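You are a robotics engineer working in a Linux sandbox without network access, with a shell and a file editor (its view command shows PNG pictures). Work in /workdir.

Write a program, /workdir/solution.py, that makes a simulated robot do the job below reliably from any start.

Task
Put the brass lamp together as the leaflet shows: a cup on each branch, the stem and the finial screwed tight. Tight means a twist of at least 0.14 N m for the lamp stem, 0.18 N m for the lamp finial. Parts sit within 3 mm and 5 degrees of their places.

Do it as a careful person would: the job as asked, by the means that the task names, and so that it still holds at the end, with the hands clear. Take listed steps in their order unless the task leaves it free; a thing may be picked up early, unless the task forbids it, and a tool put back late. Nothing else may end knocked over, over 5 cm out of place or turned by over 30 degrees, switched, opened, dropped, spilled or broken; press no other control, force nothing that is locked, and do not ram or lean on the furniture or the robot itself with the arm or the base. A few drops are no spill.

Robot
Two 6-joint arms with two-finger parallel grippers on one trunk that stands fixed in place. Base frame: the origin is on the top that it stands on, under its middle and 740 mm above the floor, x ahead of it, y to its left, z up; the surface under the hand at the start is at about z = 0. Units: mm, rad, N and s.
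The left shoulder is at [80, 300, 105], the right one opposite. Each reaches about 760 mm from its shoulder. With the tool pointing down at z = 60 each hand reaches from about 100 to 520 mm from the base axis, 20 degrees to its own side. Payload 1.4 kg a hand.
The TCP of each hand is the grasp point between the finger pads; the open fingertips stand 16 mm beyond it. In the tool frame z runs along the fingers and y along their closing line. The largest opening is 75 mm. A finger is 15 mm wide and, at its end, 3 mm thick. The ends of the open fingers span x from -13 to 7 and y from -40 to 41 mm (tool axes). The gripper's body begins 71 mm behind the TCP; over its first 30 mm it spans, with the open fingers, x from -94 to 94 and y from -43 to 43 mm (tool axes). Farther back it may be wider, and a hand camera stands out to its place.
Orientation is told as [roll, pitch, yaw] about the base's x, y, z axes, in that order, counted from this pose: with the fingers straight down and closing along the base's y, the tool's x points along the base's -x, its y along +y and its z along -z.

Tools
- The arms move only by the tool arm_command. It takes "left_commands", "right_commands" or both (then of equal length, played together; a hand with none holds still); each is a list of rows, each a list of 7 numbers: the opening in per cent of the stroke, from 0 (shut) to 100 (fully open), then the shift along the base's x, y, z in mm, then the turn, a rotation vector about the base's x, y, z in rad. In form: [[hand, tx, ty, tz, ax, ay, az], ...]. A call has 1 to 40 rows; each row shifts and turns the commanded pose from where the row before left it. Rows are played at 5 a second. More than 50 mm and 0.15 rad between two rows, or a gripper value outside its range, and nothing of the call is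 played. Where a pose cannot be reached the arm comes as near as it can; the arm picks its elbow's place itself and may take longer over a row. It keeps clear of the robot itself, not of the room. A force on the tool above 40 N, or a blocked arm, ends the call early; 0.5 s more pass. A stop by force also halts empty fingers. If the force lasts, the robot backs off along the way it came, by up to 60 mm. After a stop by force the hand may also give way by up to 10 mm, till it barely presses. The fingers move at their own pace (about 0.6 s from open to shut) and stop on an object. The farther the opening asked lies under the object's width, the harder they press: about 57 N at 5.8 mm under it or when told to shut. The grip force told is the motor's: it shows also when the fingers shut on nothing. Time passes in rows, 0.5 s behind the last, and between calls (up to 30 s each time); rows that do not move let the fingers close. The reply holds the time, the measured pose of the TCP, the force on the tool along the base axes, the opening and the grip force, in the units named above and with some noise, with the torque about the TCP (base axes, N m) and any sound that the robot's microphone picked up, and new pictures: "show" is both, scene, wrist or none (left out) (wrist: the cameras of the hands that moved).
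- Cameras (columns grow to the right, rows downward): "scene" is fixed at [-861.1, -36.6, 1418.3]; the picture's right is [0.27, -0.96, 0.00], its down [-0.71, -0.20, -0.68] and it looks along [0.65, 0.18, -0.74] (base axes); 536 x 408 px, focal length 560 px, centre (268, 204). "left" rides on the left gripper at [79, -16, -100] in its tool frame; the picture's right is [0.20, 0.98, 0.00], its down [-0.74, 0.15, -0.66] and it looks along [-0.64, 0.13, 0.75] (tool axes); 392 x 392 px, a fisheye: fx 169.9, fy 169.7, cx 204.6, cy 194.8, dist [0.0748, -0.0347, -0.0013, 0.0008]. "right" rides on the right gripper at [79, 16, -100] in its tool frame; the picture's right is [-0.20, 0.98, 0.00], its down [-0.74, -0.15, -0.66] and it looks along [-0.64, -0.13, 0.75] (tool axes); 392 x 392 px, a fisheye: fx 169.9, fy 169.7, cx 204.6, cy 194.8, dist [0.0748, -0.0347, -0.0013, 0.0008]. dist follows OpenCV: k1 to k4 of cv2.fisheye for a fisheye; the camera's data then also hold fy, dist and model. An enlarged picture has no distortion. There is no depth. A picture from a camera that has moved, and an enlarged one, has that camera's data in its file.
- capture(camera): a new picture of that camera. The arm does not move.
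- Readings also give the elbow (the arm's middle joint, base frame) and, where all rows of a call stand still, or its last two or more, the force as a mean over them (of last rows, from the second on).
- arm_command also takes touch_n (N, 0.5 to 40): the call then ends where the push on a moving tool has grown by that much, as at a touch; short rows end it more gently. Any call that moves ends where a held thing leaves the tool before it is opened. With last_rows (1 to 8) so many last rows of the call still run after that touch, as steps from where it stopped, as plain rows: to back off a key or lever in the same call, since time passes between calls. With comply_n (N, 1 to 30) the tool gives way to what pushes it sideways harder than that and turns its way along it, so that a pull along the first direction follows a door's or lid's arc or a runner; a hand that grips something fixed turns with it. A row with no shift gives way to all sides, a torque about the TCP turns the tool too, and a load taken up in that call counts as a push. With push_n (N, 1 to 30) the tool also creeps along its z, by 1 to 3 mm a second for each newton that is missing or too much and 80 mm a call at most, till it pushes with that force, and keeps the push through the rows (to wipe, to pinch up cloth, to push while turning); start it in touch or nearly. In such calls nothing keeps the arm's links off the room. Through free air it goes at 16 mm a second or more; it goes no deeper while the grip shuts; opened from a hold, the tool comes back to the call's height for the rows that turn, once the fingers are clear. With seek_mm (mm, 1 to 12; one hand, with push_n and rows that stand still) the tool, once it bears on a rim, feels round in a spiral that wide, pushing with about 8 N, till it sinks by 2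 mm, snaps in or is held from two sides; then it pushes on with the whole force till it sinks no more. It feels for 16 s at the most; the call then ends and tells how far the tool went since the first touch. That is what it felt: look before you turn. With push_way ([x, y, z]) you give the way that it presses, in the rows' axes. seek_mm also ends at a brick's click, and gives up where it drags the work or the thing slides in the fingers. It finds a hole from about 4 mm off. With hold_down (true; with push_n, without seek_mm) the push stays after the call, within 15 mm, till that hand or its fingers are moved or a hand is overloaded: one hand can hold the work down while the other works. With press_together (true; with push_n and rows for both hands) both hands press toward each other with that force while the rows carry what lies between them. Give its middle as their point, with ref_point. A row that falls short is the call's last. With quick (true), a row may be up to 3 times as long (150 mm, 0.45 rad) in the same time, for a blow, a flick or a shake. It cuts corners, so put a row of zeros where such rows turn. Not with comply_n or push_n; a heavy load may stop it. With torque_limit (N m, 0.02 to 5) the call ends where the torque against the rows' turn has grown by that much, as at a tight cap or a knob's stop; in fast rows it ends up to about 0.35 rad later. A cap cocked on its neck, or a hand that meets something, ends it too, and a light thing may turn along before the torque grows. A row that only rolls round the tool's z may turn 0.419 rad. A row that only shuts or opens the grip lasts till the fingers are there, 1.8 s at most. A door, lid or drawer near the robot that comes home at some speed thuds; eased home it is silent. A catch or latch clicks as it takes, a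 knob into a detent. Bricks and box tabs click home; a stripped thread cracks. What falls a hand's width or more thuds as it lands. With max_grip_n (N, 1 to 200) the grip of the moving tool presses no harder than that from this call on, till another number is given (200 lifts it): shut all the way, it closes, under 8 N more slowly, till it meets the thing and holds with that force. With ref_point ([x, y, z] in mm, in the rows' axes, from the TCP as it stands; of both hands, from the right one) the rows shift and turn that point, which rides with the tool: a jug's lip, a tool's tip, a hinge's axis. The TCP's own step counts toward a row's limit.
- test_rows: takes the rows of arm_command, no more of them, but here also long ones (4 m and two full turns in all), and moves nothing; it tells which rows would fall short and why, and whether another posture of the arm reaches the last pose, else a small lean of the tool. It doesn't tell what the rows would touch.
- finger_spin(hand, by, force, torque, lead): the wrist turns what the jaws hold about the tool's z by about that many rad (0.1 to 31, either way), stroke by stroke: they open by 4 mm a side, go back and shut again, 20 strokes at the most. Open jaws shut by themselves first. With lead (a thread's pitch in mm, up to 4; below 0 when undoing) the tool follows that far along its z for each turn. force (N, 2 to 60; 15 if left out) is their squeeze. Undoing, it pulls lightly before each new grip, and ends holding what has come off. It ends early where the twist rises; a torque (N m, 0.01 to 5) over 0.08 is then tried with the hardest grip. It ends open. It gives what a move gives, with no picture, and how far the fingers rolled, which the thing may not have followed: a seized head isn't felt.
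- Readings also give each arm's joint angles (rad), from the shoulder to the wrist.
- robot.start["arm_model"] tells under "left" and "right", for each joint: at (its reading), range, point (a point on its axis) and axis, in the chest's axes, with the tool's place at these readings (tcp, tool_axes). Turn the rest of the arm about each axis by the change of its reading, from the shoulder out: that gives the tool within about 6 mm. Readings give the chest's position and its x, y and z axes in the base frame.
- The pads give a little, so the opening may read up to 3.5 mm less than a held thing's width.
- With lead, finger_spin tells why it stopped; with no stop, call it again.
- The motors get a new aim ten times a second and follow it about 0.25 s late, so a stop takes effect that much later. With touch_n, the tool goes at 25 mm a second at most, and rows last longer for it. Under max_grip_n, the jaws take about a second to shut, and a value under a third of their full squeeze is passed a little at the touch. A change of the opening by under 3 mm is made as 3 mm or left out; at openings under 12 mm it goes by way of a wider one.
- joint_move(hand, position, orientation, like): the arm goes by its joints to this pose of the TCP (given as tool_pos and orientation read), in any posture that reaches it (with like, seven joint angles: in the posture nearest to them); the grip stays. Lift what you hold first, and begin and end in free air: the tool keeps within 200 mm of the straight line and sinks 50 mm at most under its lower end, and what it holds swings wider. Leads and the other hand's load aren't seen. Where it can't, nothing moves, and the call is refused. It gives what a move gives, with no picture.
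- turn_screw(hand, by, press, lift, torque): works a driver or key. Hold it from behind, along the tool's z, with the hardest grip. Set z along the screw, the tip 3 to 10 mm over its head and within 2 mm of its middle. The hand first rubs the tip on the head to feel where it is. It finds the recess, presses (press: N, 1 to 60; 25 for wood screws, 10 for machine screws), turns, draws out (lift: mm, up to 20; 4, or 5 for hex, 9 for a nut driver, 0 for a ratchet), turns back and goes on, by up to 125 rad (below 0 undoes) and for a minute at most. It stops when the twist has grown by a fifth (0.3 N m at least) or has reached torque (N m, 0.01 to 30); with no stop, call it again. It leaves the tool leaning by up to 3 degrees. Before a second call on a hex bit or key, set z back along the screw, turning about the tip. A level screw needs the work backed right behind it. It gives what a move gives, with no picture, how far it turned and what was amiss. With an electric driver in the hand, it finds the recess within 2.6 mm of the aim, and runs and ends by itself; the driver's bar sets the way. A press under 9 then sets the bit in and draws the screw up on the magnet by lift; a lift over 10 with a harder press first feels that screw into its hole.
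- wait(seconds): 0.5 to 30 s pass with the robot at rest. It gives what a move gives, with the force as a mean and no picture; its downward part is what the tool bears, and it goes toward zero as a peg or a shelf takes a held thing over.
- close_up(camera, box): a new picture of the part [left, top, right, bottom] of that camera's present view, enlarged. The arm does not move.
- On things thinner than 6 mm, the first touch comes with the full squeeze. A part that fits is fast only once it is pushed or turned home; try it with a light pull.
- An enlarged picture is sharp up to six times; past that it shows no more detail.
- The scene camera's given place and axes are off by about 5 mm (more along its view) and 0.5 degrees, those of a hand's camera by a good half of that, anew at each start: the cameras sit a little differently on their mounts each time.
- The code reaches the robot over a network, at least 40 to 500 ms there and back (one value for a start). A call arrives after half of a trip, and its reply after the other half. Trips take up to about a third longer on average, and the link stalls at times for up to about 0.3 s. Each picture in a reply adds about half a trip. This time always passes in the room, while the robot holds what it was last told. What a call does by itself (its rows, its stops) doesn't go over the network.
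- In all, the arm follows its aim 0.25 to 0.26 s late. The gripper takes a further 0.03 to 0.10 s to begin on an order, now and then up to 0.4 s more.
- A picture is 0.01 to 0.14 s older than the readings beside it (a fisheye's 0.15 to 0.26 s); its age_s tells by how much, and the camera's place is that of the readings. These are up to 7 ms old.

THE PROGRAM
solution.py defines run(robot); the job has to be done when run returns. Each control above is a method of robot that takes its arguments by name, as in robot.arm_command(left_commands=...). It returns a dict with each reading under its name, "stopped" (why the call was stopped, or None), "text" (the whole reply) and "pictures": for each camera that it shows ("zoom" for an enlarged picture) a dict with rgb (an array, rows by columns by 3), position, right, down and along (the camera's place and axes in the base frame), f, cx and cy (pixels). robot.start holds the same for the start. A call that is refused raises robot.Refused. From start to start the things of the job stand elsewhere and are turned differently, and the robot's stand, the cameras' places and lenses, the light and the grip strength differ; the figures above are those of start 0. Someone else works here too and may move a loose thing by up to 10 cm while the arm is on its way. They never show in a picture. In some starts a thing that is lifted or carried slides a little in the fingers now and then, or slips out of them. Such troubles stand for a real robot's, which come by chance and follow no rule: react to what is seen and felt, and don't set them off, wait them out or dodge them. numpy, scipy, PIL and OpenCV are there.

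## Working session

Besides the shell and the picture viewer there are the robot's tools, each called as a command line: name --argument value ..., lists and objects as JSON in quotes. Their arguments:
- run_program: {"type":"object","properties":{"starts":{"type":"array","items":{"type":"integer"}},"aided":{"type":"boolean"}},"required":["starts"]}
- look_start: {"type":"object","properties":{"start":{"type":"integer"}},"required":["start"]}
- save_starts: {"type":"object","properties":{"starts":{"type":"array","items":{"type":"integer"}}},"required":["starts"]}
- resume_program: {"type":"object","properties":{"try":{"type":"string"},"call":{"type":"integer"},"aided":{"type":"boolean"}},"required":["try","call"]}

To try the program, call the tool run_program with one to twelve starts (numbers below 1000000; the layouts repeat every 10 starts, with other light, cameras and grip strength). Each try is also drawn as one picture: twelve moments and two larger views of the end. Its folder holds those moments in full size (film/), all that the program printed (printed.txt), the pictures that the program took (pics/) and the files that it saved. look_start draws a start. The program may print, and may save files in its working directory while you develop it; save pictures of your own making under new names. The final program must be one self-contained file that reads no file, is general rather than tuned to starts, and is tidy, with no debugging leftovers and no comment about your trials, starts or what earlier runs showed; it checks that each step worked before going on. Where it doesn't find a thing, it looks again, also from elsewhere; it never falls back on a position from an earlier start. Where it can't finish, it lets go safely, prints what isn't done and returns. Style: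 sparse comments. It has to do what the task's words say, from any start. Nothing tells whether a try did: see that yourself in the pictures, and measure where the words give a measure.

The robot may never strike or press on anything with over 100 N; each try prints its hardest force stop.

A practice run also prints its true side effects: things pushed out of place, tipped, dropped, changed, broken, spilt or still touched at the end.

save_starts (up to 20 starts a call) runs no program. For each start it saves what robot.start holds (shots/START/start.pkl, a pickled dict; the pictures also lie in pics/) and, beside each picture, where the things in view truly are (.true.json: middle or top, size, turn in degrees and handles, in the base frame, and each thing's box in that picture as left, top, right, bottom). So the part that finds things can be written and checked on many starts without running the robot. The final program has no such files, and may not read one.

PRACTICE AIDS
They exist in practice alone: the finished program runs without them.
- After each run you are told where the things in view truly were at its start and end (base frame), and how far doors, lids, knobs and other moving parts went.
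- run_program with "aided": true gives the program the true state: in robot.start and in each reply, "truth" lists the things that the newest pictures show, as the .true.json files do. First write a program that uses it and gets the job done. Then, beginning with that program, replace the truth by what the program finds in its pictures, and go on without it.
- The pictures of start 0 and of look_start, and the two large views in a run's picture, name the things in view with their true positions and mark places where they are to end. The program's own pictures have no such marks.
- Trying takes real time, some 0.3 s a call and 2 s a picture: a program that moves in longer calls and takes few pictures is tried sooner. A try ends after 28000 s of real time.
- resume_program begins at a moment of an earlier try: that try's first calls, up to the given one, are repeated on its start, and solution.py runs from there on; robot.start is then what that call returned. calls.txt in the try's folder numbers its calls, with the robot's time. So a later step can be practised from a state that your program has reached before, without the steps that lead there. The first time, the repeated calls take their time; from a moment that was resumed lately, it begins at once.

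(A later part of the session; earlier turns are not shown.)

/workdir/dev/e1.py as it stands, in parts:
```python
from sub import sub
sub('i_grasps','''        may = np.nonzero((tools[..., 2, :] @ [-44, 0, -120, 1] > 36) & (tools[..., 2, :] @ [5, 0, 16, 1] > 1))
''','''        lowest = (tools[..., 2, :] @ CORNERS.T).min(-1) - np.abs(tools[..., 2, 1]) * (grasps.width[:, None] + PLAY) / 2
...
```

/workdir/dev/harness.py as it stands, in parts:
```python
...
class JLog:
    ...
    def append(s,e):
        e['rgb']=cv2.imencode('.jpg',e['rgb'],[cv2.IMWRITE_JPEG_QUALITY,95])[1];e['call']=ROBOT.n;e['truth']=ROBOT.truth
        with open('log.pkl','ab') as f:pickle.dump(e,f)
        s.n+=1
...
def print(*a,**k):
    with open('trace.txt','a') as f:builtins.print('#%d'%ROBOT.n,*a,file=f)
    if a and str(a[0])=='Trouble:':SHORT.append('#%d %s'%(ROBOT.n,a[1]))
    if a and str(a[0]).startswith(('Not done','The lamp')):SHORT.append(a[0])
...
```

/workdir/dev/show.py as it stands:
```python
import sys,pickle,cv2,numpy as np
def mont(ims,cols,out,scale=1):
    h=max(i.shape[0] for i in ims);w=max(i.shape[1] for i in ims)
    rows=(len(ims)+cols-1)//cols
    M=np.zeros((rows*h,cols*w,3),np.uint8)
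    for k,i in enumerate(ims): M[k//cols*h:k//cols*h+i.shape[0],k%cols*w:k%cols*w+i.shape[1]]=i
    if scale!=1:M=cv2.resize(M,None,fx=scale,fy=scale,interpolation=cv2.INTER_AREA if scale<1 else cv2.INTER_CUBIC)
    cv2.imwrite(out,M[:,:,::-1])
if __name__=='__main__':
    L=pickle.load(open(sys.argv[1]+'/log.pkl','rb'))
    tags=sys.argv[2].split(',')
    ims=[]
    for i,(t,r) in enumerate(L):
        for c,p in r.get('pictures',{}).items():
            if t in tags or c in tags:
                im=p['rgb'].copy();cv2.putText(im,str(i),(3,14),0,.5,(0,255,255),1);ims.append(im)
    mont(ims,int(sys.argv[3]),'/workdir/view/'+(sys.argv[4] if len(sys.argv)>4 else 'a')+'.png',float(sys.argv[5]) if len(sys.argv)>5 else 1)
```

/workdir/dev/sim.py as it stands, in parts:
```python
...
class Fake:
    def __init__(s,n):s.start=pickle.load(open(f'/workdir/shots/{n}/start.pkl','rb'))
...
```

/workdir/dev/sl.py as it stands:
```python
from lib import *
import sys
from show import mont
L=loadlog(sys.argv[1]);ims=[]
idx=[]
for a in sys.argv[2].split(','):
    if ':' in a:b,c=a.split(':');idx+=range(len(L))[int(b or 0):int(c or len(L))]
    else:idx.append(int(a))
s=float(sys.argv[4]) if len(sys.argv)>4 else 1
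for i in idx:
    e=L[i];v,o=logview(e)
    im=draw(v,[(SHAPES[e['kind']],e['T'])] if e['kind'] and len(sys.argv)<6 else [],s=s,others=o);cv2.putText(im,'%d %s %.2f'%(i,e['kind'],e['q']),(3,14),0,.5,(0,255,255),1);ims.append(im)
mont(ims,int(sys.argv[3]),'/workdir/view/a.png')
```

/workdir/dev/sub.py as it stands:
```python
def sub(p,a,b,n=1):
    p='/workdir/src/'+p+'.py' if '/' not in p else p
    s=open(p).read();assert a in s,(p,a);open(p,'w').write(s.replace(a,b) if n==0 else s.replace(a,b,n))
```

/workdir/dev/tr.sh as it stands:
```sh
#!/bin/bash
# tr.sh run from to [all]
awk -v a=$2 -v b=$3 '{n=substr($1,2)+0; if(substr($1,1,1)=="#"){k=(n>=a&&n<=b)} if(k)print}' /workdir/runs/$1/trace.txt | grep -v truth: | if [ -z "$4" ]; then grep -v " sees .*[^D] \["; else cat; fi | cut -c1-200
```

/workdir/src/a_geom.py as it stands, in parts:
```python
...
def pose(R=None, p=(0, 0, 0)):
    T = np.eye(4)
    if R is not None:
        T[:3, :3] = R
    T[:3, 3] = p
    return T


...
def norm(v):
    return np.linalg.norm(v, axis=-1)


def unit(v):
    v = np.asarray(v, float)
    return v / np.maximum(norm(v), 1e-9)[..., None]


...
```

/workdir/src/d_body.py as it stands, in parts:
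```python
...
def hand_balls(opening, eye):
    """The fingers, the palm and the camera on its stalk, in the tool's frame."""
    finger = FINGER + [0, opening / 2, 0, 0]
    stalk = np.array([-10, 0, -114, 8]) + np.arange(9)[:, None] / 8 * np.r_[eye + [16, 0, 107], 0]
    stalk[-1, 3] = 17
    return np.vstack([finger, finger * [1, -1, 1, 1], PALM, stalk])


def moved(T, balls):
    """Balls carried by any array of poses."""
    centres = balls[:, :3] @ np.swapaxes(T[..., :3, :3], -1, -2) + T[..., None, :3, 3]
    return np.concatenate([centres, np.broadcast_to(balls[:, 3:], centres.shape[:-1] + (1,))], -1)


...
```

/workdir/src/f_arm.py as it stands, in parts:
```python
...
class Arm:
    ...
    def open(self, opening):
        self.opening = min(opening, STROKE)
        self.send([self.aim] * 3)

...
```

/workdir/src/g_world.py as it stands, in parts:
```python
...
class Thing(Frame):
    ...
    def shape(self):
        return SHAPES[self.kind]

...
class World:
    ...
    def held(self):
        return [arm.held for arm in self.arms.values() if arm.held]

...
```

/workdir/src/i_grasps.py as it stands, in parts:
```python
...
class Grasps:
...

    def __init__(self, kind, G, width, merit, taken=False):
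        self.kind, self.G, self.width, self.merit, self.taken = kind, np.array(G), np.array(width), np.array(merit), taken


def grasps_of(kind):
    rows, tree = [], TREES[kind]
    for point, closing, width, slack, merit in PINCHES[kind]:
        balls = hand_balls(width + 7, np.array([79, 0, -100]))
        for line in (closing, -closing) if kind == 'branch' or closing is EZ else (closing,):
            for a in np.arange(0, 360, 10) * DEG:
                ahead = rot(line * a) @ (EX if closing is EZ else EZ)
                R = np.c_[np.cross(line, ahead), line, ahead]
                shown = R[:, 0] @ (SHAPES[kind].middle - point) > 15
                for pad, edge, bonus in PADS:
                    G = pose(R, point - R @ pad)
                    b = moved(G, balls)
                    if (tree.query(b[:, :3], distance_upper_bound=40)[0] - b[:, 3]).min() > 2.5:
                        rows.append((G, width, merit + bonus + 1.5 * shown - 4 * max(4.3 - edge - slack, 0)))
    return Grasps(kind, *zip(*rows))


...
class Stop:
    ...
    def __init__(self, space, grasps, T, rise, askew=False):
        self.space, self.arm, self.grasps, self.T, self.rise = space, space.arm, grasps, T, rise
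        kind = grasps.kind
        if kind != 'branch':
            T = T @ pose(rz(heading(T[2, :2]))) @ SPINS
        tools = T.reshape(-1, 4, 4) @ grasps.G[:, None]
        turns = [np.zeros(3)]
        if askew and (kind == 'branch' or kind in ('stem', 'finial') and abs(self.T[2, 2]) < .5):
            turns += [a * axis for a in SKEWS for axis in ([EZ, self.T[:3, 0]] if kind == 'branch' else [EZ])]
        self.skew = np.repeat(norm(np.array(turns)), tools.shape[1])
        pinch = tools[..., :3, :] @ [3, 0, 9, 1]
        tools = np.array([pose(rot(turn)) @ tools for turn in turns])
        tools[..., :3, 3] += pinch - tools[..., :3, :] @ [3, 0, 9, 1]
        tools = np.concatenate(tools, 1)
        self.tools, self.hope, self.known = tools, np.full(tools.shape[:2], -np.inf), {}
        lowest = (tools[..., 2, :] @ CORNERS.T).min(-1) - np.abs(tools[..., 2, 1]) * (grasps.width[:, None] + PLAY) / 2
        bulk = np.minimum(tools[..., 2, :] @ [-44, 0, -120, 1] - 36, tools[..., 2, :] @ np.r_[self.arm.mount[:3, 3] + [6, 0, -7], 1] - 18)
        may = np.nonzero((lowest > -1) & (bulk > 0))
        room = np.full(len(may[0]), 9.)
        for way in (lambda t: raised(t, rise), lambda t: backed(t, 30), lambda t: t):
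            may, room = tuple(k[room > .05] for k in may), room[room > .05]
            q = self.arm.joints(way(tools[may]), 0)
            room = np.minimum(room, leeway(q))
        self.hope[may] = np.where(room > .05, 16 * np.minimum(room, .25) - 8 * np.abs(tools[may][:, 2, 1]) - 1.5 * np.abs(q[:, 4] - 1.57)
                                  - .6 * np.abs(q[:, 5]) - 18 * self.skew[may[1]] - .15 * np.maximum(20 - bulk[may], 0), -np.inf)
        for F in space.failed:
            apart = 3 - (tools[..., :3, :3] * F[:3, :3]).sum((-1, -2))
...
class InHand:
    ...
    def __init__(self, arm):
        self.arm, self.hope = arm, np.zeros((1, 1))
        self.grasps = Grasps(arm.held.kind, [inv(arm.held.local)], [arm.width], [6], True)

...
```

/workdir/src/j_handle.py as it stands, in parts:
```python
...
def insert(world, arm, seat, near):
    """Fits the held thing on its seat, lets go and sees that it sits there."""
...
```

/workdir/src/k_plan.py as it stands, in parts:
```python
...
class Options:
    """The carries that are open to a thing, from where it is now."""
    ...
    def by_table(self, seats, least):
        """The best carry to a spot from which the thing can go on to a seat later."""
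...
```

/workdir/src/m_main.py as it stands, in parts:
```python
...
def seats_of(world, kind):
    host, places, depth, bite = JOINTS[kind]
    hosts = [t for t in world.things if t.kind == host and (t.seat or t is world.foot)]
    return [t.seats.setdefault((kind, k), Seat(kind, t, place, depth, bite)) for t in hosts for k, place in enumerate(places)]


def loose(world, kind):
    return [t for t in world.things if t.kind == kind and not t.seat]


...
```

```bash
cd /workdir/dev; export OMP_NUM_THREADS=1; cat > /tmp/t1.py <<'EOF'
import sys;sys.path.insert(0,'/workdir/dev')
from harness import *
import builtins
for n in (347,364,404,421,810):
    w=pickle.load(open('/workdir/runs/031_start50/ck%d.pkl'%n,'rb'))
    a=w.arms['left']
    if a.held:
        builtins.print(n,'tool',a.T[:3].round(2).tolist(),'\n part',a.held.T[:3].round(2).tolist(),'\n G',inv(a.held.local)[:3].round(2).tolist())
    else:
        t=loose(w,'branch')[0]
        o=Options(w,t);seats=[s for s in seats_of(w,'branch') if not s.part]
        leg=o.by_table(seats,-10)
        builtins.print(n,'part',t.T[:3].round(2).tolist(),'\n G',leg.first.grasps.G[leg.g][:3].round(2).tolist(),leg.score,'\n tool',leg.first.tools[leg.g,leg.i][:3].round(2).tolist())
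EOF
cd /tmp; python /tmp/t1.py; cd /workdir/dev; python sl.py ../runs/031_start50 166,167,185,186,312,313 3 1.2
```

```text
347 part [[-0.99, -0.1, 0.1, 357.24], [-0.1, -0.01, -1.0, 572.11], [0.1, -1.0, -0.0, 3.44]] 
 G [[0.0, -1.0, 0.0, 76.3], [-0.64, -0.0, 0.77, -4.97], [-0.77, -0.0, -0.64, 44.08]] 9.828147263860965 
 tool [[-0.04, 0.99, -0.13, 286.53], [0.88, 0.1, 0.46, 522.04], [0.47, -0.1, -0.88, 17.44]]
364 tool [[-0.05, 0.99, -0.12, 291.32], [0.88, 0.1, 0.47, 524.94], [0.48, -0.09, -0.87, 37.07]] 
 part [[-0.99, -0.09, 0.11, 361.8], [-0.11, -0.02, -0.99, 575.87], [0.09, -1.0, 0.01, 20.45]] 
 G [[-0.0, -1.0, -0.01, 76.95], [-0.49, -0.01, 0.87, -8.81], [-0.87, 0.01, -0.49, 42.87]]
404 part [[0.81, 0.08, -0.59, 262.45], [0.58, 0.06, 0.81, 494.71], [0.1, -1.0, -0.0, 3.48]] 
 G [[0.0, -1.0, 0.0, 76.3], [-0.64, -0.0, 0.77, -4.97], [-0.77, -0.0, -0.64, 44.08]] 11.338227514319728 
 tool [[0.48, -0.81, 0.35, 298.26], [-0.74, -0.58, -0.33, 573.62], [0.47, -0.1, -0.88, 17.43]]
421 tool [[0.47, -0.81, 0.36, 300.47], [-0.73, -0.58, -0.35, 569.63], [0.49, -0.1, -0.87, 35.64]] 
 part [[0.81, 0.08, -0.59, 264.58], [0.58, 0.06, 0.81, 490.27], [0.1, -0.99, -0.0, 18.4]] 
 G [[0.0, -1.0, -0.0, 76.94], [-0.48, -0.0, 0.87, -9.73], [-0.87, -0.0, -0.48, 43.23]]
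810 part [[-0.99, -0.1, 0.12, 305.57], [-0.12, -0.01, -0.99, 554.91], [0.1, -1.0, -0.0, 3.5]] 
 G [[-0.0, 1.0, 0.0, 76.3], [0.87, 0.0, 0.5, -7.1], [0.5, 0.0, -0.87, 42.29]] 8.722238123696531 
 tool [[0.01, -0.99, -0.15, 235.67], [-0.67, -0.12, 0.73, 505.77], [-0.74, 0.1, -0.66, 19.08]]
```

View /workdir/view/a.png

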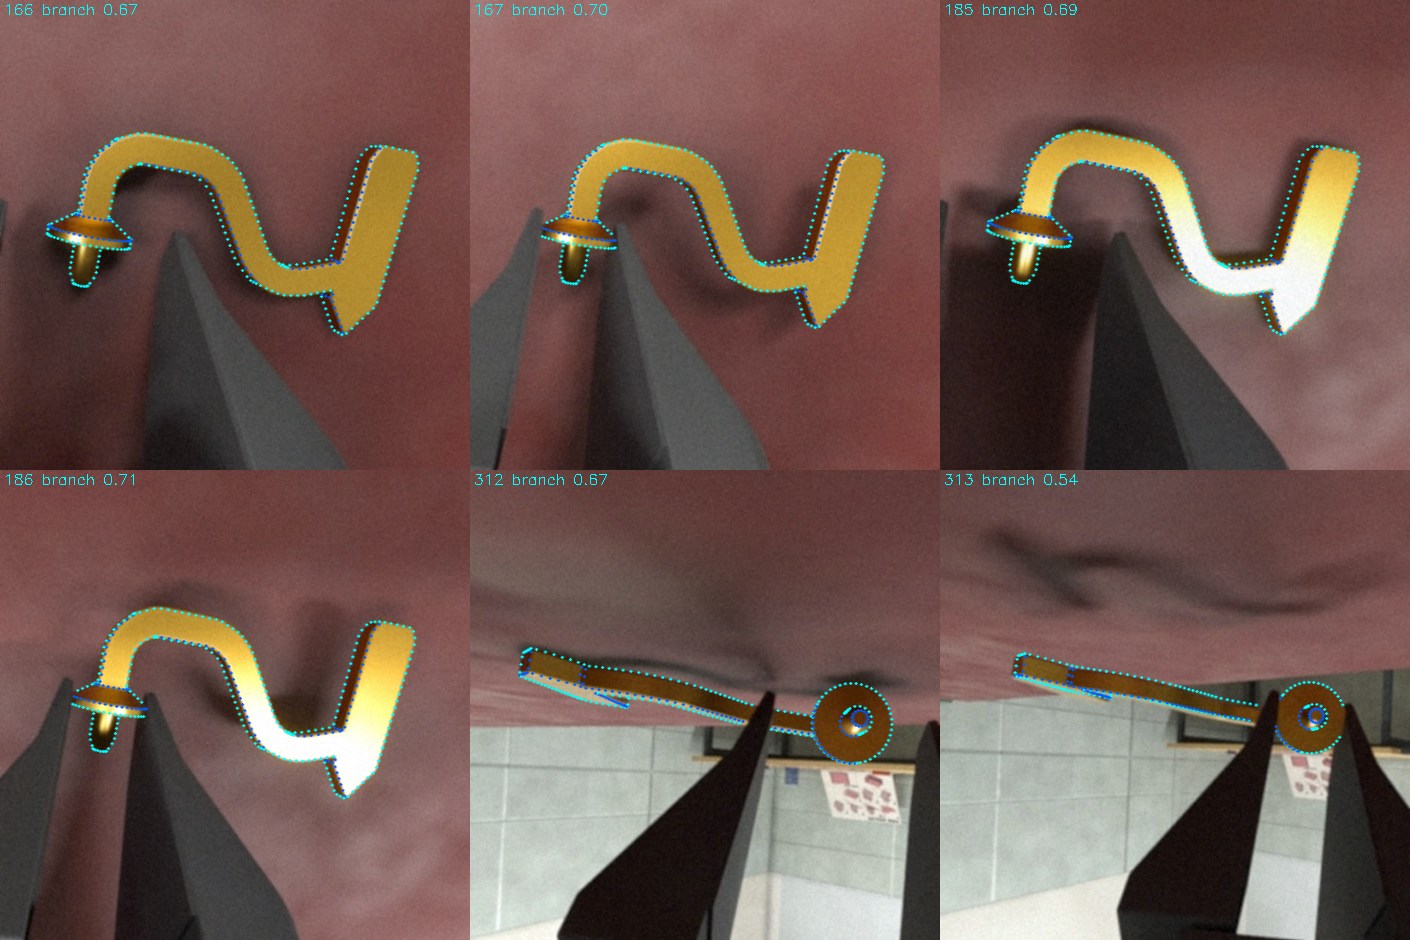

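```bash
cd /workdir/dev; export OMP_NUM_THREADS=1; cat > /tmp/t2.py <<'EOF'
import sys;sys.path.insert(0,'/workdir/dev')
from lib import *
eye=np.array([79,-16,-100.])
def low(T,op):
    b=moved(T,hand_balls(op,eye));r=b[:,3]
    return (b[:,2]-r+np.where(r<4,4,1.5)).min()
print([len(g.G) for g in GRASPS.values()])
for point,closing,width,slack,merit in PINCHES['branch']:
    if abs(closing[1])>.6 or abs(closing[2])>.5: continue
    for line in (closing,-closing):
      for side in (1,2):
        best=[]
        for a in np.arange(0,360,1)*DEG:
            ahead=rot(line*a)@EZ
            R=np.c_[np.cross(line,ahead),line,ahead]
            for k,(pad,edge,bonus) in enumerate(PADS):
                G=pose(R,point-R@pad)
                g=min(low(RESTS['branch'][side]@G,width+16),low(RESTS['branch'][0]@G,width+16))
                if g>2.5:best.append((k,round(a/DEG),round(g,1)))
        print(point,line.round(1),width,side,[(k,min(a for kk,a,g in best if kk==k),max(a for kk,a,g in best if kk==k),max(g for kk,a,g in best if kk==k)) for k in sorted({b[0] for b in best})])
EOF
python /tmp/t2.py
```

```text
[2244, 222, 144, 432, 36, 442, 576]
(76.3, 0, 24) [1. 0. 0.] 7.4 1 []
(76.3, 0, 24) [1. 0. 0.] 7.4 2 [(3, 124, 125, np.float64(2.8))]
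(76.3, 0, 24) [-1. -0. -0.] 7.4 1 []
(76.3, 0, 24) [-1. -0. -0.] 7.4 2 [(3, 216, 216, np.float64(3.4))]
(0, 0, 22) [1. 0. 0.] 13.7 1 [(3, 220, 220, np.float64(2.8))]
(0, 0, 22) [1. 0. 0.] 13.7 2 [(3, 121, 121, np.float64(2.5))]
(0, 0, 22) [-1. -0. -0.] 13.7 1 []
(0, 0, 22) [-1. -0. -0.] 13.7 2 [(3, 219, 220, np.float64(3.4))]
(76.3, 0, 36) [ 0.9 -0.5  0. ] 22 1 []
(76.3, 0, 36) [ 0.9 -0.5  0. ] 22 2 []
(76.3, 0, 36) [-0.9  0.5 -0. ] 22 1 []
(76.3, 0, 36) [-0.9  0.5 -0. ] 22 2 []
(76.3, 0, 36) [1. 0. 0.] 22 1 [(1, 219, 221, np.float64(4.5)), (2, 218, 222, np.float64(6.4)), (3, 217, 222, np.float64(7.8))]
(76.3, 0, 36) [1. 0. 0.] 22 2 [(1, 121, 122, np.float64(4.2)), (2, 120, 124, np.float64(6.5)), (3, 120, 124, np.float64(7.7))]
(76.3, 0, 36) [-1. -0. -0.] 22 1 [(2, 122, 124, np.float64(4.6)), (3, 121, 124, np.float64(5.9))]
(76.3, 0, 36) [-1. -0. -0.] 22 2 [(1, 218, 221, np.float64(5.8)), (2, 217, 222, np.float64(8.2)), (3, 216, 222, np.float64(9.3))]
(76.3, 0, 36) [0.9 0.5 0. ] 22 1 [(3, 214, 219, np.float64(4.1))]
(76.3, 0, 36) [0.9 0.5 0. ] 22 2 []
(76.3, 0, 36) [-0.9 -0.5 -0. ] 22 1 []
(76.3, 0, 36) [-0.9 -0.5 -0. ] 22 2 []
(76.3, 0, 43.5) [1. 0. 0.] 7.1 1 [(1, 219, 225, np.float64(6.4)), (2, 218, 226, np.float64(9.3)), (3, 217, 227, np.float64(11.3))]
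(76.3, 0, 43.5) [1. 0. 0.] 7.1 2 [(0, 120, 121, np.float64(3.5)), (1, 118, 123, np.float64(7.2)), (2, 117, 124, np.float64(9.6)), (3, 117, 125, np.float64(10.9))]
(76.3, 0, 43.5) [-1. -0. -0.] 7.1 1 [(1, 120, 123, np.float64(6.0)), (2, 119, 124, np.float64(8.5)), (3, 118, 125, np.float64(10.2))]
(76.3, 0, 43.5) [-1. -0. -0.] 7.1 2 [(1, 218, 225, np.float64(6.5)), (2, 217, 226, np.float64(9.3)), (3, 216, 227, np.float64(11.3))]
```

```bash
cd /workdir/dev; PYTHONPATH=. python - <<'EOF'
from sub import sub
sub('i_grasps','''    def __init__(self, kind, G, width, merit, taken=False):
        self.kind, self.G, self.width, self.merit, self.taken = kind, np.array(G), np.array(width), np.array(merit), taken
''','''    def __init__(self, kind, G, width, merit, flat, taken=False):
        self.kind, self.taken = kind, taken
        self.G, self.width, self.merit, self.flat = map(np.array, (G, width, merit, flat))
''')
sub('i_grasps','''merit + bonus + 1.5 * shown - 4 * max(4.3 - edge - slack, 0)))''','''merit + bonus + 1.5 * shown - 4 * max(4.3 - edge - slack, 0), slack >= 1))''')
sub('i_grasps','''        self.skew = np.repeat(norm(np.array(turns)), tools.shape[1])
''','''        axes = np.repeat(turns, tools.shape[1], 0)
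        self.skew = norm(axes)
''')
sub('i_grasps','''        may = np.nonzero((lowest > -1) & (bulk > 0))
''','''        aligns = (self.skew == 0) | grasps.flat[:, None] & (np.abs((tools[..., :3, 1] * unit(axes)).sum(-1)) < .5)
        may = np.nonzero((lowest > -1) & (bulk > 0) & aligns)
''')
sub('i_grasps','''[arm.width], [6], True)''','''[arm.width], [6], [False], True)''')
EOF
./tr.sh 031_start53 0 130 all | cut -c1-170 | head -120
```

```text
#0 can left [-129. -168.] 0.0
#2 can left [419. 230.] 0.1
#2 can right [ 271. -474.] 1.23
#4 can right [ 263. -470.] 1.26
#5 leaflet [546.5   5.  -45.6] 0.5255181516919817
#8  [0] identify 589.0 268.0 3.0 branch1 0.83(q0.65 s0.86)
#8  [1] scene sees branch q0.52 n342 s3.6  [0.5 4.1 2. ] [-1.8 -0.7 -0.2]
#8  [2] scene sees branch q0.52 n342 s3.7  [0.5 4.1 2. ] [-1.8 -0.7 -0.2]
#9  [3] identify 738.0 222.0 25.0 branch0 0.89(q0.66 s0.78)
#9  [4] scene sees branch q0.61 n289 s2.0  [1.6 0.2 4. ] [-0.1  0.8  0. ]
#10  [5] identify 582.0 105.0 20.0 finial1 1.04(q0.75 s0.98) finial1 0.98(q0.75 s0.78) finial1 0.96(q0.75 s0.70)
#10  [6] scene sees finial q0.74 n204 s2.4  [-7.3 -1.5 -1.3] [-0.  -0.7  0. ]
#12  [7] identify 589.0 350.0 7.0 rack0 0.89(q0.58 s1.02) rack0 0.44(q0.23 s1.00) rack0 0.26(q0.15 s0.74)
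#12  [8] scene sees rack q0.58 n575 s2.9  [-0.4 -0.1 -5.1] [ 0.8 -0.5  0.3]
#13  [9] identify 772.0 378.0 20.0 branch0 1.02(q0.74 s0.93)
#13  [10] scene sees branch q0.74 n340 s2.4  [ 0.4 -0.3  0. ] [ 0.2  0.8 -0. ]
#15  [11] identify 252.0 -178.0 15.0 bowl0 1.01(q0.67 s1.15) bowl1p 0.54(q0.49 s1.08) bowl1 0.53(q0.40 s1.08)
#15  [12] scene sees bowl q0.67 n513 s1.3  [0.5 1.5 4. ] [-0.3 -0.1 -0. ]
#16  [13] identify 117.0 -135.0 0.0 dish0 1.04(q0.72 s1.09) dish1 0.86(q0.69 s1.08)
#16  [14] scene sees dish q0.72 n353 s1.2  [-0.2 -0.4 -4. ] [-0.2 -0.1 -0. ]
#18  [15] identify 434.0 202.0 62.0 foot0 1.05(q0.73 s1.05) foot0 1.03(q0.73 s1.00) foot0 0.76(q0.51 s0.99)
#18  [16] scene sees foot q0.73 n1039 s1.0  [0.4 0.1 2.8] [-0.2  0.2  0. ]
#19  [17] identify 331.0 124.0 13.0 stem1 1.02(q0.76 s0.88) finial1 0.33(q0.24 s0.69) finial1 0.33(q0.24 s0.69)
#19  [18] scene sees stem q0.76 n292 s0.3  [1. 0. 0.] [ 0.1 -0.1  0. ]
#20  [19] identify 327.0 257.0 19.0 branch0 1.03(q0.76 s0.90)
#20  [20] scene sees branch q0.76 n351 s1.2  [ 0.7  0.3 -1.8] [0.3 0.2 0. ]
#21  [21] identify 383.0 363.0 12.0 spacer0 0.96(q0.66 s1.01) spacer1 0.73(q0.53 s1.00) spacer1 0.72(q0.53 s1.00)
#21  [22] scene sees spacer q0.67 n86 s0.2  [-0.1 -0.3  0.5] [ 0. -0. -0.]
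#22  [23] identify 235.0 92.0 21.0 cup0 1.12(q0.79 s1.10) cup2 0.70(q0.54 s1.05) cup2 0.70(q0.54 s1.05)
#22  [24] scene sees cup q0.79 n264 s1.7  [0.5 1.1 5.1] [-0.3  0.   0. ]
#23  [25] identify 425.0 3.0 21.0 cup0 1.09(q0.76 s1.11) cup2 0.69(q0.53 s1.08) cup2 0.69(q0.53 s1.08)
#23  [26] scene sees cup q0.76 n265 s1.5  [0.2 1.2 5. ] [-0.2  0.  -0. ]
#24  [27] identify 181.0 134.0 20.0 cup0 1.04(q0.77 s0.89) cup2 0.64(q0.53 s0.87) cup2 0.63(q0.53 s0.87)
#24  [28] scene sees cup q0.77 n262 s1.4  [0.4 0.8 4.3] [-0.2  0.1  0. ]
#26  [29] identify 431.0 507.0 17.0 branch0 0.89(q0.71 s0.61)
#26  [30] scene sees branch q0.70 n322 s1.0  [ 0.2  0.  -3.5] [-0.   0.1 -0. ]
#29  [31] identify 28.0 125.0 20.0 cup0 1.05(q0.73 s1.06) cup2 0.61(q0.47 s1.02) cup2 0.61(q0.47 s1.02)
#29  [32] scene sees cup q0.73 n268 s1.2  [0.6 0.8 3.9] [-0.2  0.1  0. ]
#30  [33] identify 124.0 79.0 20.0 cup0 1.09(q0.77 s1.05) cup2 0.70(q0.54 s1.06) cup2 0.70(q0.54 s1.06)
#30  [34] scene sees cup q0.76 n265 s1.1  [0.5 1.  3.8] [-0.2  0.1  0. ]
#34  [35] left sees foot q0.69 n897 s1.7  [ 1.9 -7.4 -1. ] [-3.2  2.2  0.8]
#37  [36] left sees foot q0.07 n960 s2.4 BAD [12.4 -2.7 14.7] [-1.3 -3.5 -1.1]
#40  [37] left sees foot q0.18 n930 s2.9 BAD [ -1.  -12.   10.3] [-1.3 -0.  -0.6]
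#43  [38] left sees foot q0.17 n905 s3.5 BAD [-18.8  19.7 -26.9] [3.9 2.7 1.7]
#46  [39] left sees foot q0.15 n990 s4.7 BAD [-26.1 -19.5   9.8] [-1.   1.9 -0.7]
#49  [40] left sees foot q0.19 n796 s2.9 BAD [  3.1  14.4 -16.9] [ 1.8 -1.  -0. ]
#52  [41] left sees foot q0.22 n880 s2.2 BAD [-18.5  -4.7   8.3] [-0.9  1.7 -1. ]
#55  [42] left sees foot q0.14 n925 s2.9 BAD [-20.5 -10.1  16.1] [-1.7  2.2 -1.1]
#58  [43] left sees foot q0.09 n912 s3.7 BAD [-29.2  -7.4   8.6] [-0.7  2.5  0.1]
#61  [44] left sees foot q0.10 n792 s2.5 BAD [ 3.2  5.  -4.6] [ 1.3 -0.   0.2]
#64  [45] left sees foot q0.11 n945 s2.4 BAD [ 0.7  4.4 -6.6] [ 1.3 -0.4  0.3]
#67  [46] left sees foot q0.07 n972 s3.0 BAD [  4.7 -15.4  12.3] [-2.6 -0.7 -0.6]
#70  [47] left sees foot q0.14 n970 s2.6 BAD [ -8.4 -13.9  14.8] [-2.4 -0.9 -0.9]
#73  [48] left sees foot q0.11 n946 s3.2 BAD [  6.9 -11.7  19.9] [-2.2 -1.9 -0.2]
#76  [49] left sees foot q0.13 n940 s3.6 BAD [ -5.4 -27.9  20.8] [-4.2 -0.6 -3.4]
#79  [50] left sees foot q0.18 n877 s2.7 BAD [ -4.9  12.5 -21.4] [2.7 1.8 1.9]
#79 Trouble: the hand camera does not see the foot
#81 doubt foot [433. 203.  60.] 0.5623531982301851
#82  [51] scene sees foot q0.06 n1020 s1.9 BAD [-3.5 -0.1 -3.8] [-0.   0.1  0.6]
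#83  [52] scene sees foot q0.09 n1039 s2.5 BAD [-14.9  -6.1   2.5] [-0.2 -0.  -0. ]
#84  [53] scene sees foot q0.65 n1035 s1.7  [-57.2 -51.9   1.1] [ 0.  -0.  -0.9]
#85  [54] scene sees foot q0.72 n1035 s0.8  [1.9 0.5 1.6] [-0.  -0.   0.1]
#86  [55] scene sees foot q0.71 n1036 s0.3  [1.3 0.4 1. ] [-0.  -0.   0.1]
#89  [56] left sees foot q0.69 n781 s1.6  [0.5 2.6 0.5] [0.2 0.2 0. ]
#92  [57] left sees foot q0.71 n977 s2.0  [-1.4 -6.9 -2. ] [-0.6  0.1 -0.2]
#95  [58] left sees foot q0.70 n936 s2.4  [-4.5 -1.9  0.1] [-0.  -0.2 -0.1]
#98  [59] left sees foot q0.69 n769 s1.6  [ 0.9  1.  -0.1] [-0.3 -0.2  0. ]
#101  [60] left sees foot q0.67 n834 s1.5  [0.2 0.3 1.8] [0.1 0.1 0.2]
#104  [61] left sees foot q0.66 n836 s1.7  [1.1 0.  1.2] [ 0.1 -0.   0.1]
#107  [62] left sees foot q0.70 n900 s1.5  [0.9 0.6 0.7] [0.2 0.  0.2]
#110  [63] left sees foot q0.68 n917 s1.0  [ 0.3 -0.7  0.2] [ 0.  -0.1 -0.1]
#113  [64] left sees foot q0.71 n983 s1.2  [ 1.2 -0.4 -0.3] [ 0.  -0.1  0.1]
#116  [65] left sees foot q0.72 n849 s0.9  [-0.5  0.1 -0.4] [0.  0.1 0.1]
#116 calibrated left 10 [-0.19 -0.28  0.03  2.65  0.74 -0.82  0.    0.11  0.16  0.25  0.65  0.  ] [ 7.21 -3.16 -0.21] [ 0.05 -0.68  0.16  0.12 -0.43 -0.19]
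#119 --- checkpoint 119 t=125 cpu=22
#119 carry left finial [582. 115.  13.] to [314. 435.  14.] False 21.3 26.0
#122  [66] left sees finial q0.67 n140 s1.3  [ 0.1 -0.7  0.6] [ 0.1 -0.3 -0.1]
#124  [67] left sees finial q0.69 n136 s4.6  [ 0.  -2.1 -1.4] [-0.2 -0.3 -0. ]
#124  [68] left sees finial q0.70 n136 s0.9  [ 0.  -2.1 -1.4] [-0.3 -0.3 -0.9]
#126  [69] left sees finial q0.75 n130 s0.9  [ 0.4 -0.1  0.1] [-0. -0.  0.]
#128  [70] left sees finial q0.75 n111 s0.7  [ 0.1 -0.2 -0.1] [-0.  -0.1  0. ]
```

```bash
cd /workdir/dev; grep -n "Trouble\|stopped:\|carry\|heard\|sound" ../runs/031_start53/trace.txt | cut -c1-170; ls ../runs/031_start53 | head -50 | tr '\n' ' '; cat ../runs/031_start53/printed.txt
```

```text
57:#79 Trouble: the hand camera does not see the foot
77:#119 carry left finial [582. 115.  13.] to [314. 435.  14.] False 21.3 26.0
95:#145 carry left branch [430. 511.  21.] to [418. 113.  87.] True 28.3 5.6
126:#185 carry left branch [326. 262.  21.] to [448.  95.  87.] True 24.3 5.6
156:#225 carry left branch [735. 243.  21.] to [461. 150.  87.] True 18.3 22.0
187:#266 carry left branch [769. 386.  21.] to [417. 518.   1.] False 4.9 22.0
202:#290 carry left branch [380. 541.  21.] to [427. 147.  87.] True 28.6 5.6
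232:#329 carry left branch [590. 272.   7.] to [287. 327.   3.] False 5.8 22.0
249:#355 carry left branch [240. 320.   7.] to [418. 537.   1.] False 11.8 22.0
255:#365    stopped: stopped in row 2 (left hand): the force on the tool passed its limit at 41 N (the readings are from after the stop); the commanded pose is now the me
256:#365 Trouble: stopped in row 2 (left hand): the force on the tool passed its limit at 41 N (the readings are from after the stop); the commanded pose is now the measu
260:#367 carry left branch [240. 321.   6.] to [397. 500.   1.] False 5.5 22.0
273:#388 carry left branch [440. 499.  21.] to [475. 117.  87.] True 28.3 5.6
304:#426 carry left cup [119.  75.  16.] to [347.  84. 123.] True 27.8 45.5
334:#463 carry left cup [231.  89.  16.] to [550.  98. 122.] True 27.9 45.5
363:#500 carry left cup [176. 131.  16.] to [377. 206. 123.] True 27.4 45.5
392:#536 carry left cup [ 22. 121.  16.] to [502. 216. 123.] True 26.8 45.5
421:#571 carry left cup [422.  -1.  16.] to [454.  18. 123.] True 25.2 45.5
452:#607 carry left stem [330. 129.  14.] to [145. 100.  16.] False 18.5 32.0
462:#623 Trouble: the stem cannot be set down as it is held
466:#625 carry left stem [326. 131.  27.] to [180. 110.  16.] False 23.2 31.0
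475:#638 carry left stem [180.  38.  14.] to [445. 124. 109.] True 26.3 29.0
548:#754    stopped: stopped in row 9 (left hand): the torque grew by the amount asked; the commanded pose is now the measured one
554:#761    stopped: stopped in row 2 (left hand): the torque grew by the amount asked; the commanded pose is now the measured one
566:#777 carry left dish [ 120. -121.    5.] to [446. 125. 185.] True 21.4 59
600:#821 carry left spacer [381. 364.  11.] to [446. 125. 195.] True 22.6 35.8
633:#864 carry left bowl [ 250. -177.   11.] to [446. 125. 217.] True 23.8 22
664:#907 carry left finial [300. 460.  12.] to [446. 125. 239.] True 25.8 26.0
798:#1113    stopped: stopped in row 3 (left hand): the torque grew by the amount asked; the commanded pose is now the measured one
804:#1121    stopped: stopped in row 5 (left hand): the torque grew by the amount asked; the commanded pose is now the measured one
calls.txt ck1151.pkl ck1156.pkl ck119.pkl ck144.pkl ck145.pkl ck185.pkl ck225.pkl ck266.pkl ck290.pkl ck329.pkl ck355.pkl ck367.pkl ck388.pkl ck426.pkl ck463.pkl ck500.pkl ck536.pkl ck571.pkl ck607.pkl ck625.pkl ck638.pkl ck676.pkl ck777.pkl ck821.pkl ck864.pkl ck907.pkl ck944.pkl film film.png log.pkl pics printed.txt solution.py trace.txt calls 1156 time 1427 real 1353 cpu 97; #79 the hand camera does not see the foot; #365 stopped in row 2 (left hand): the force on the tool passed its limit at 41 N (the readings are from after the stop); the commanded pose is now the measured one; #623 the stem cannot be set down as it is held; The lamp is assembled.
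```

```bash
cd /workdir/dev; ./tr.sh 031_start53 329 390 all | cut -c1-170; ./tr.sh 031_start53 607 640 all | cut -c1-170; sed -n 360,368p ../runs/031_start53/calls.txt | cut -c1-300
```

```text
#329 --- checkpoint 329 t=353 cpu=39
#329 scores [[-30]]
#329 carry left branch [590. 272.   7.] to [287. 327.   3.] False 5.8 22.0
#332  [159] left sees branch q0.64 n340 s1.2  [-0.5 -4.6 -3.4] [-4.4 -0.1  0.5]
#334  [160] left sees branch q0.71 n335 s4.1  [ 0.1 -0.4  2. ] [0.1 0.2 0.1]
#334  [161] left sees branch q0.71 n336 s1.2  [ 0.1 -0.3  2.1] [0.1 0.3 0.2]
#336  [162] left sees branch q0.68 n334 s5.4  [0.5 1.4 1.1] [-0.   0.1 -0.1]
#336  [163] left sees branch q0.68 n336 s0.7  [0.4 1.6 1.2] [ 0.   0.2 -0.2]
#340 gripped 22.0 20.2 57.1
#342  [164] left sees branch q0.26 n315 s4.2 BAD [-5.9 -2.   6.2] [-10.7   3.1   9.6]
#343  [165] scene sees branch q0.65 n220 s3.3  [-6.3 -1.2 17.9] [ 1.3 14.8  3.6]
#344  [166] left sees branch q0.71 n314 s1.0  [ 0.8 -0.3 -0.7] [-0.1 -0.1  0. ]
#344 in hand [-6.82 -2.84 14.44  1.23 14.52  3.47] 20.2 [-4.7 -0.8 -1.5]
#347  [167] left sees branch q0.74 n314 s0.7  [-0.1 -0.4  0.3] [0.2 0.3 0.4]
#350  [168] left sees branch q0.73 n312 s0.4  [-0.  -0.1  0.1] [0.1 0.1 0.1]
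#354  [169] left sees branch q0.68 n337 s0.7  [-0.4  0.3  0.7] [ 0.1  0.3 -0. ]
#355 --- checkpoint 355 t=386 cpu=43
#355 scores [[-30]]
#355 carry left branch [240. 320.   7.] to [418. 537.   1.] False 11.8 22.0
#358  [170] left sees branch q0.73 n362 s2.0  [-0.   0.9 -1.8] [-0.1 -0.  -0. ]
#360  [171] left sees branch q0.74 n340 s2.8  [ 0.5  0.3 -1.1] [ 0.  -0.2 -0. ]
#362  [172] left sees branch q0.73 n336 s1.5  [ 0.2  0.1 -0.4] [-0.  -0.1 -0. ]
#364  [173] left sees branch q0.73 n335 s5.7  [ 1.1  1.8 -0.7] [-0.1 -0.2 -0.2]
#364  [174] left sees branch q0.73 n335 s0.9  [ 1.1  1.9 -0.8] [ 0.  -0.3 -0.1]
#365    stopped: stopped in row 2 (left hand): the force on the tool passed its limit at 41 N (the readings are from after the stop); the commanded pose is now the measur
#365 Trouble: stopped in row 2 (left hand): the force on the tool passed its limit at 41 N (the readings are from after the stop); the commanded pose is now the measured 
#367 --- checkpoint 367 t=403 cpu=43
#367 scores [[-30]]
#367 carry left branch [240. 321.   6.] to [397. 500.   1.] False 5.5 22.0
#370  [175] left sees branch q0.74 n311 s2.1  [-0.2 -1.9 -0.8] [0.1 0.1 0. ]
#372  [176] left sees branch q0.73 n296 s0.8  [-0.1 -0.2  0. ] [ 0.1  0.  -0. ]
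#374  [177] left sees branch q0.74 n288 s1.4  [-0.6 -0.  -0.4] [ 0.  0. -0.]
#376 gripped 22.0 20.6 57.5
#378  [178] left sees branch q0.74 n274 s3.4  [-0.1 -8.   0.5] [-12.1  -0.1  -0.1]
#378 in hand [ -0.04  -7.89   0.48 -12.14  -0.07  -0.12] 20.6 [-0.9 -0.7 -1.5]
#381  [179] left sees branch q0.71 n274 s0.3  [-0.  -0.1  0.3] [0.1 0.  0.1]
#383  [180] left sees branch q0.68 n275 s0.6  [-0.  -0.   0.3] [ 0. -0. -0.]
#387  [181] left sees branch q0.74 n291 s1.3  [ 0.1 -0.9  0.9] [-0.   0.1 -0.3]
#388 --- checkpoint 388 t=437 cpu=47
#388 scores [[28.0]]
#388 carry left branch [440. 499.  21.] to [475. 117.  87.] True 28.3 5.6
#607 --- checkpoint 607 t=652 cpu=63
#607 scores [[1.0]]
#607 carry left stem [330. 129.  14.] to [145. 100.  16.] False 18.5 32.0
#610  [294] left sees stem q0.70 n290 s1.8  [ 0.7 -0.6  0.5] [-0.3  0.  -0.1]
#612  [295] left sees stem q0.71 n277 s1.9  [ 0.4 -0.4  0.4] [-0.  0. -0.]
#614  [296] left sees stem q0.73 n270 s0.8  [0.1 0.1 0.1] [ 0.  -0.1  0. ]
#616  [297] left sees stem q0.73 n245 s0.9  [-0.1 -0.1  0.2] [-0.1 -0.   0. ]
#619 gripped 32.0 31.0 56.4
#621  [298] left sees stem q0.34 n202 s2.2 BAD [-1.9  0.   0.1] [3.3 1.5 0. ]
#622  [299] scene sees stem q0.76 n235 s1.1  [-1.  -2.3  1.6] [ 0.   7.5 -0. ]
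#623  [300] left sees stem q0.67 n218 s0.9  [ 0.1  0.2 -0.4] [-0.2  0.   0. ]
#623 in hand [-2.47 -0.15  0.54 -0.08  7.55 -0.  ] 31.0 [ 0.6 -0.2 -4.3]
#623 Trouble: the stem cannot be set down as it is held
#625 --- checkpoint 625 t=680 cpu=74
#625 scores [[-30]]
#625 carry left stem [326. 131.  27.] to [180. 110.  16.] False 23.2 31.0
#628  [301] left sees stem q0.34 n204 s3.0 BAD [-0.9  0.1  0.3] [ 0.1  4.2 -0. ]
#629  [302] scene sees stem q0.40 n213 s1.1 BAD [-1.6 -0.2  0.2] [2.5 6.3 0.1]
#630  [303] left sees stem q0.68 n190 s1.0  [-1.7 -0.   0.1] [-0.   8.8  0.5]
#633  [304] left sees stem q0.33 n187 s1.8 BAD [-0.1  0.1  0.5] [ 0.   0.1 -0. ]
#637  [305] left sees stem q0.66 n228 s1.8  [ 0.2 -0.3  3.1] [-0.4  0.1 -0. ]
#638 --- checkpoint 638 t=694 cpu=76
#638 scores [[26.0]]
#638 carry left stem [180.  38.  14.] to [445. 124. 109.] True 26.3 29.0
360 396.3 s close_up
361 397.7 s arm_command
362 397.8 s close_up
363 399.3 s arm_command
364 399.3 s close_up
365 400.8 s arm_command
366 402.8 s wait
367 402.9 s capture
368 405.9 s test_rows
```

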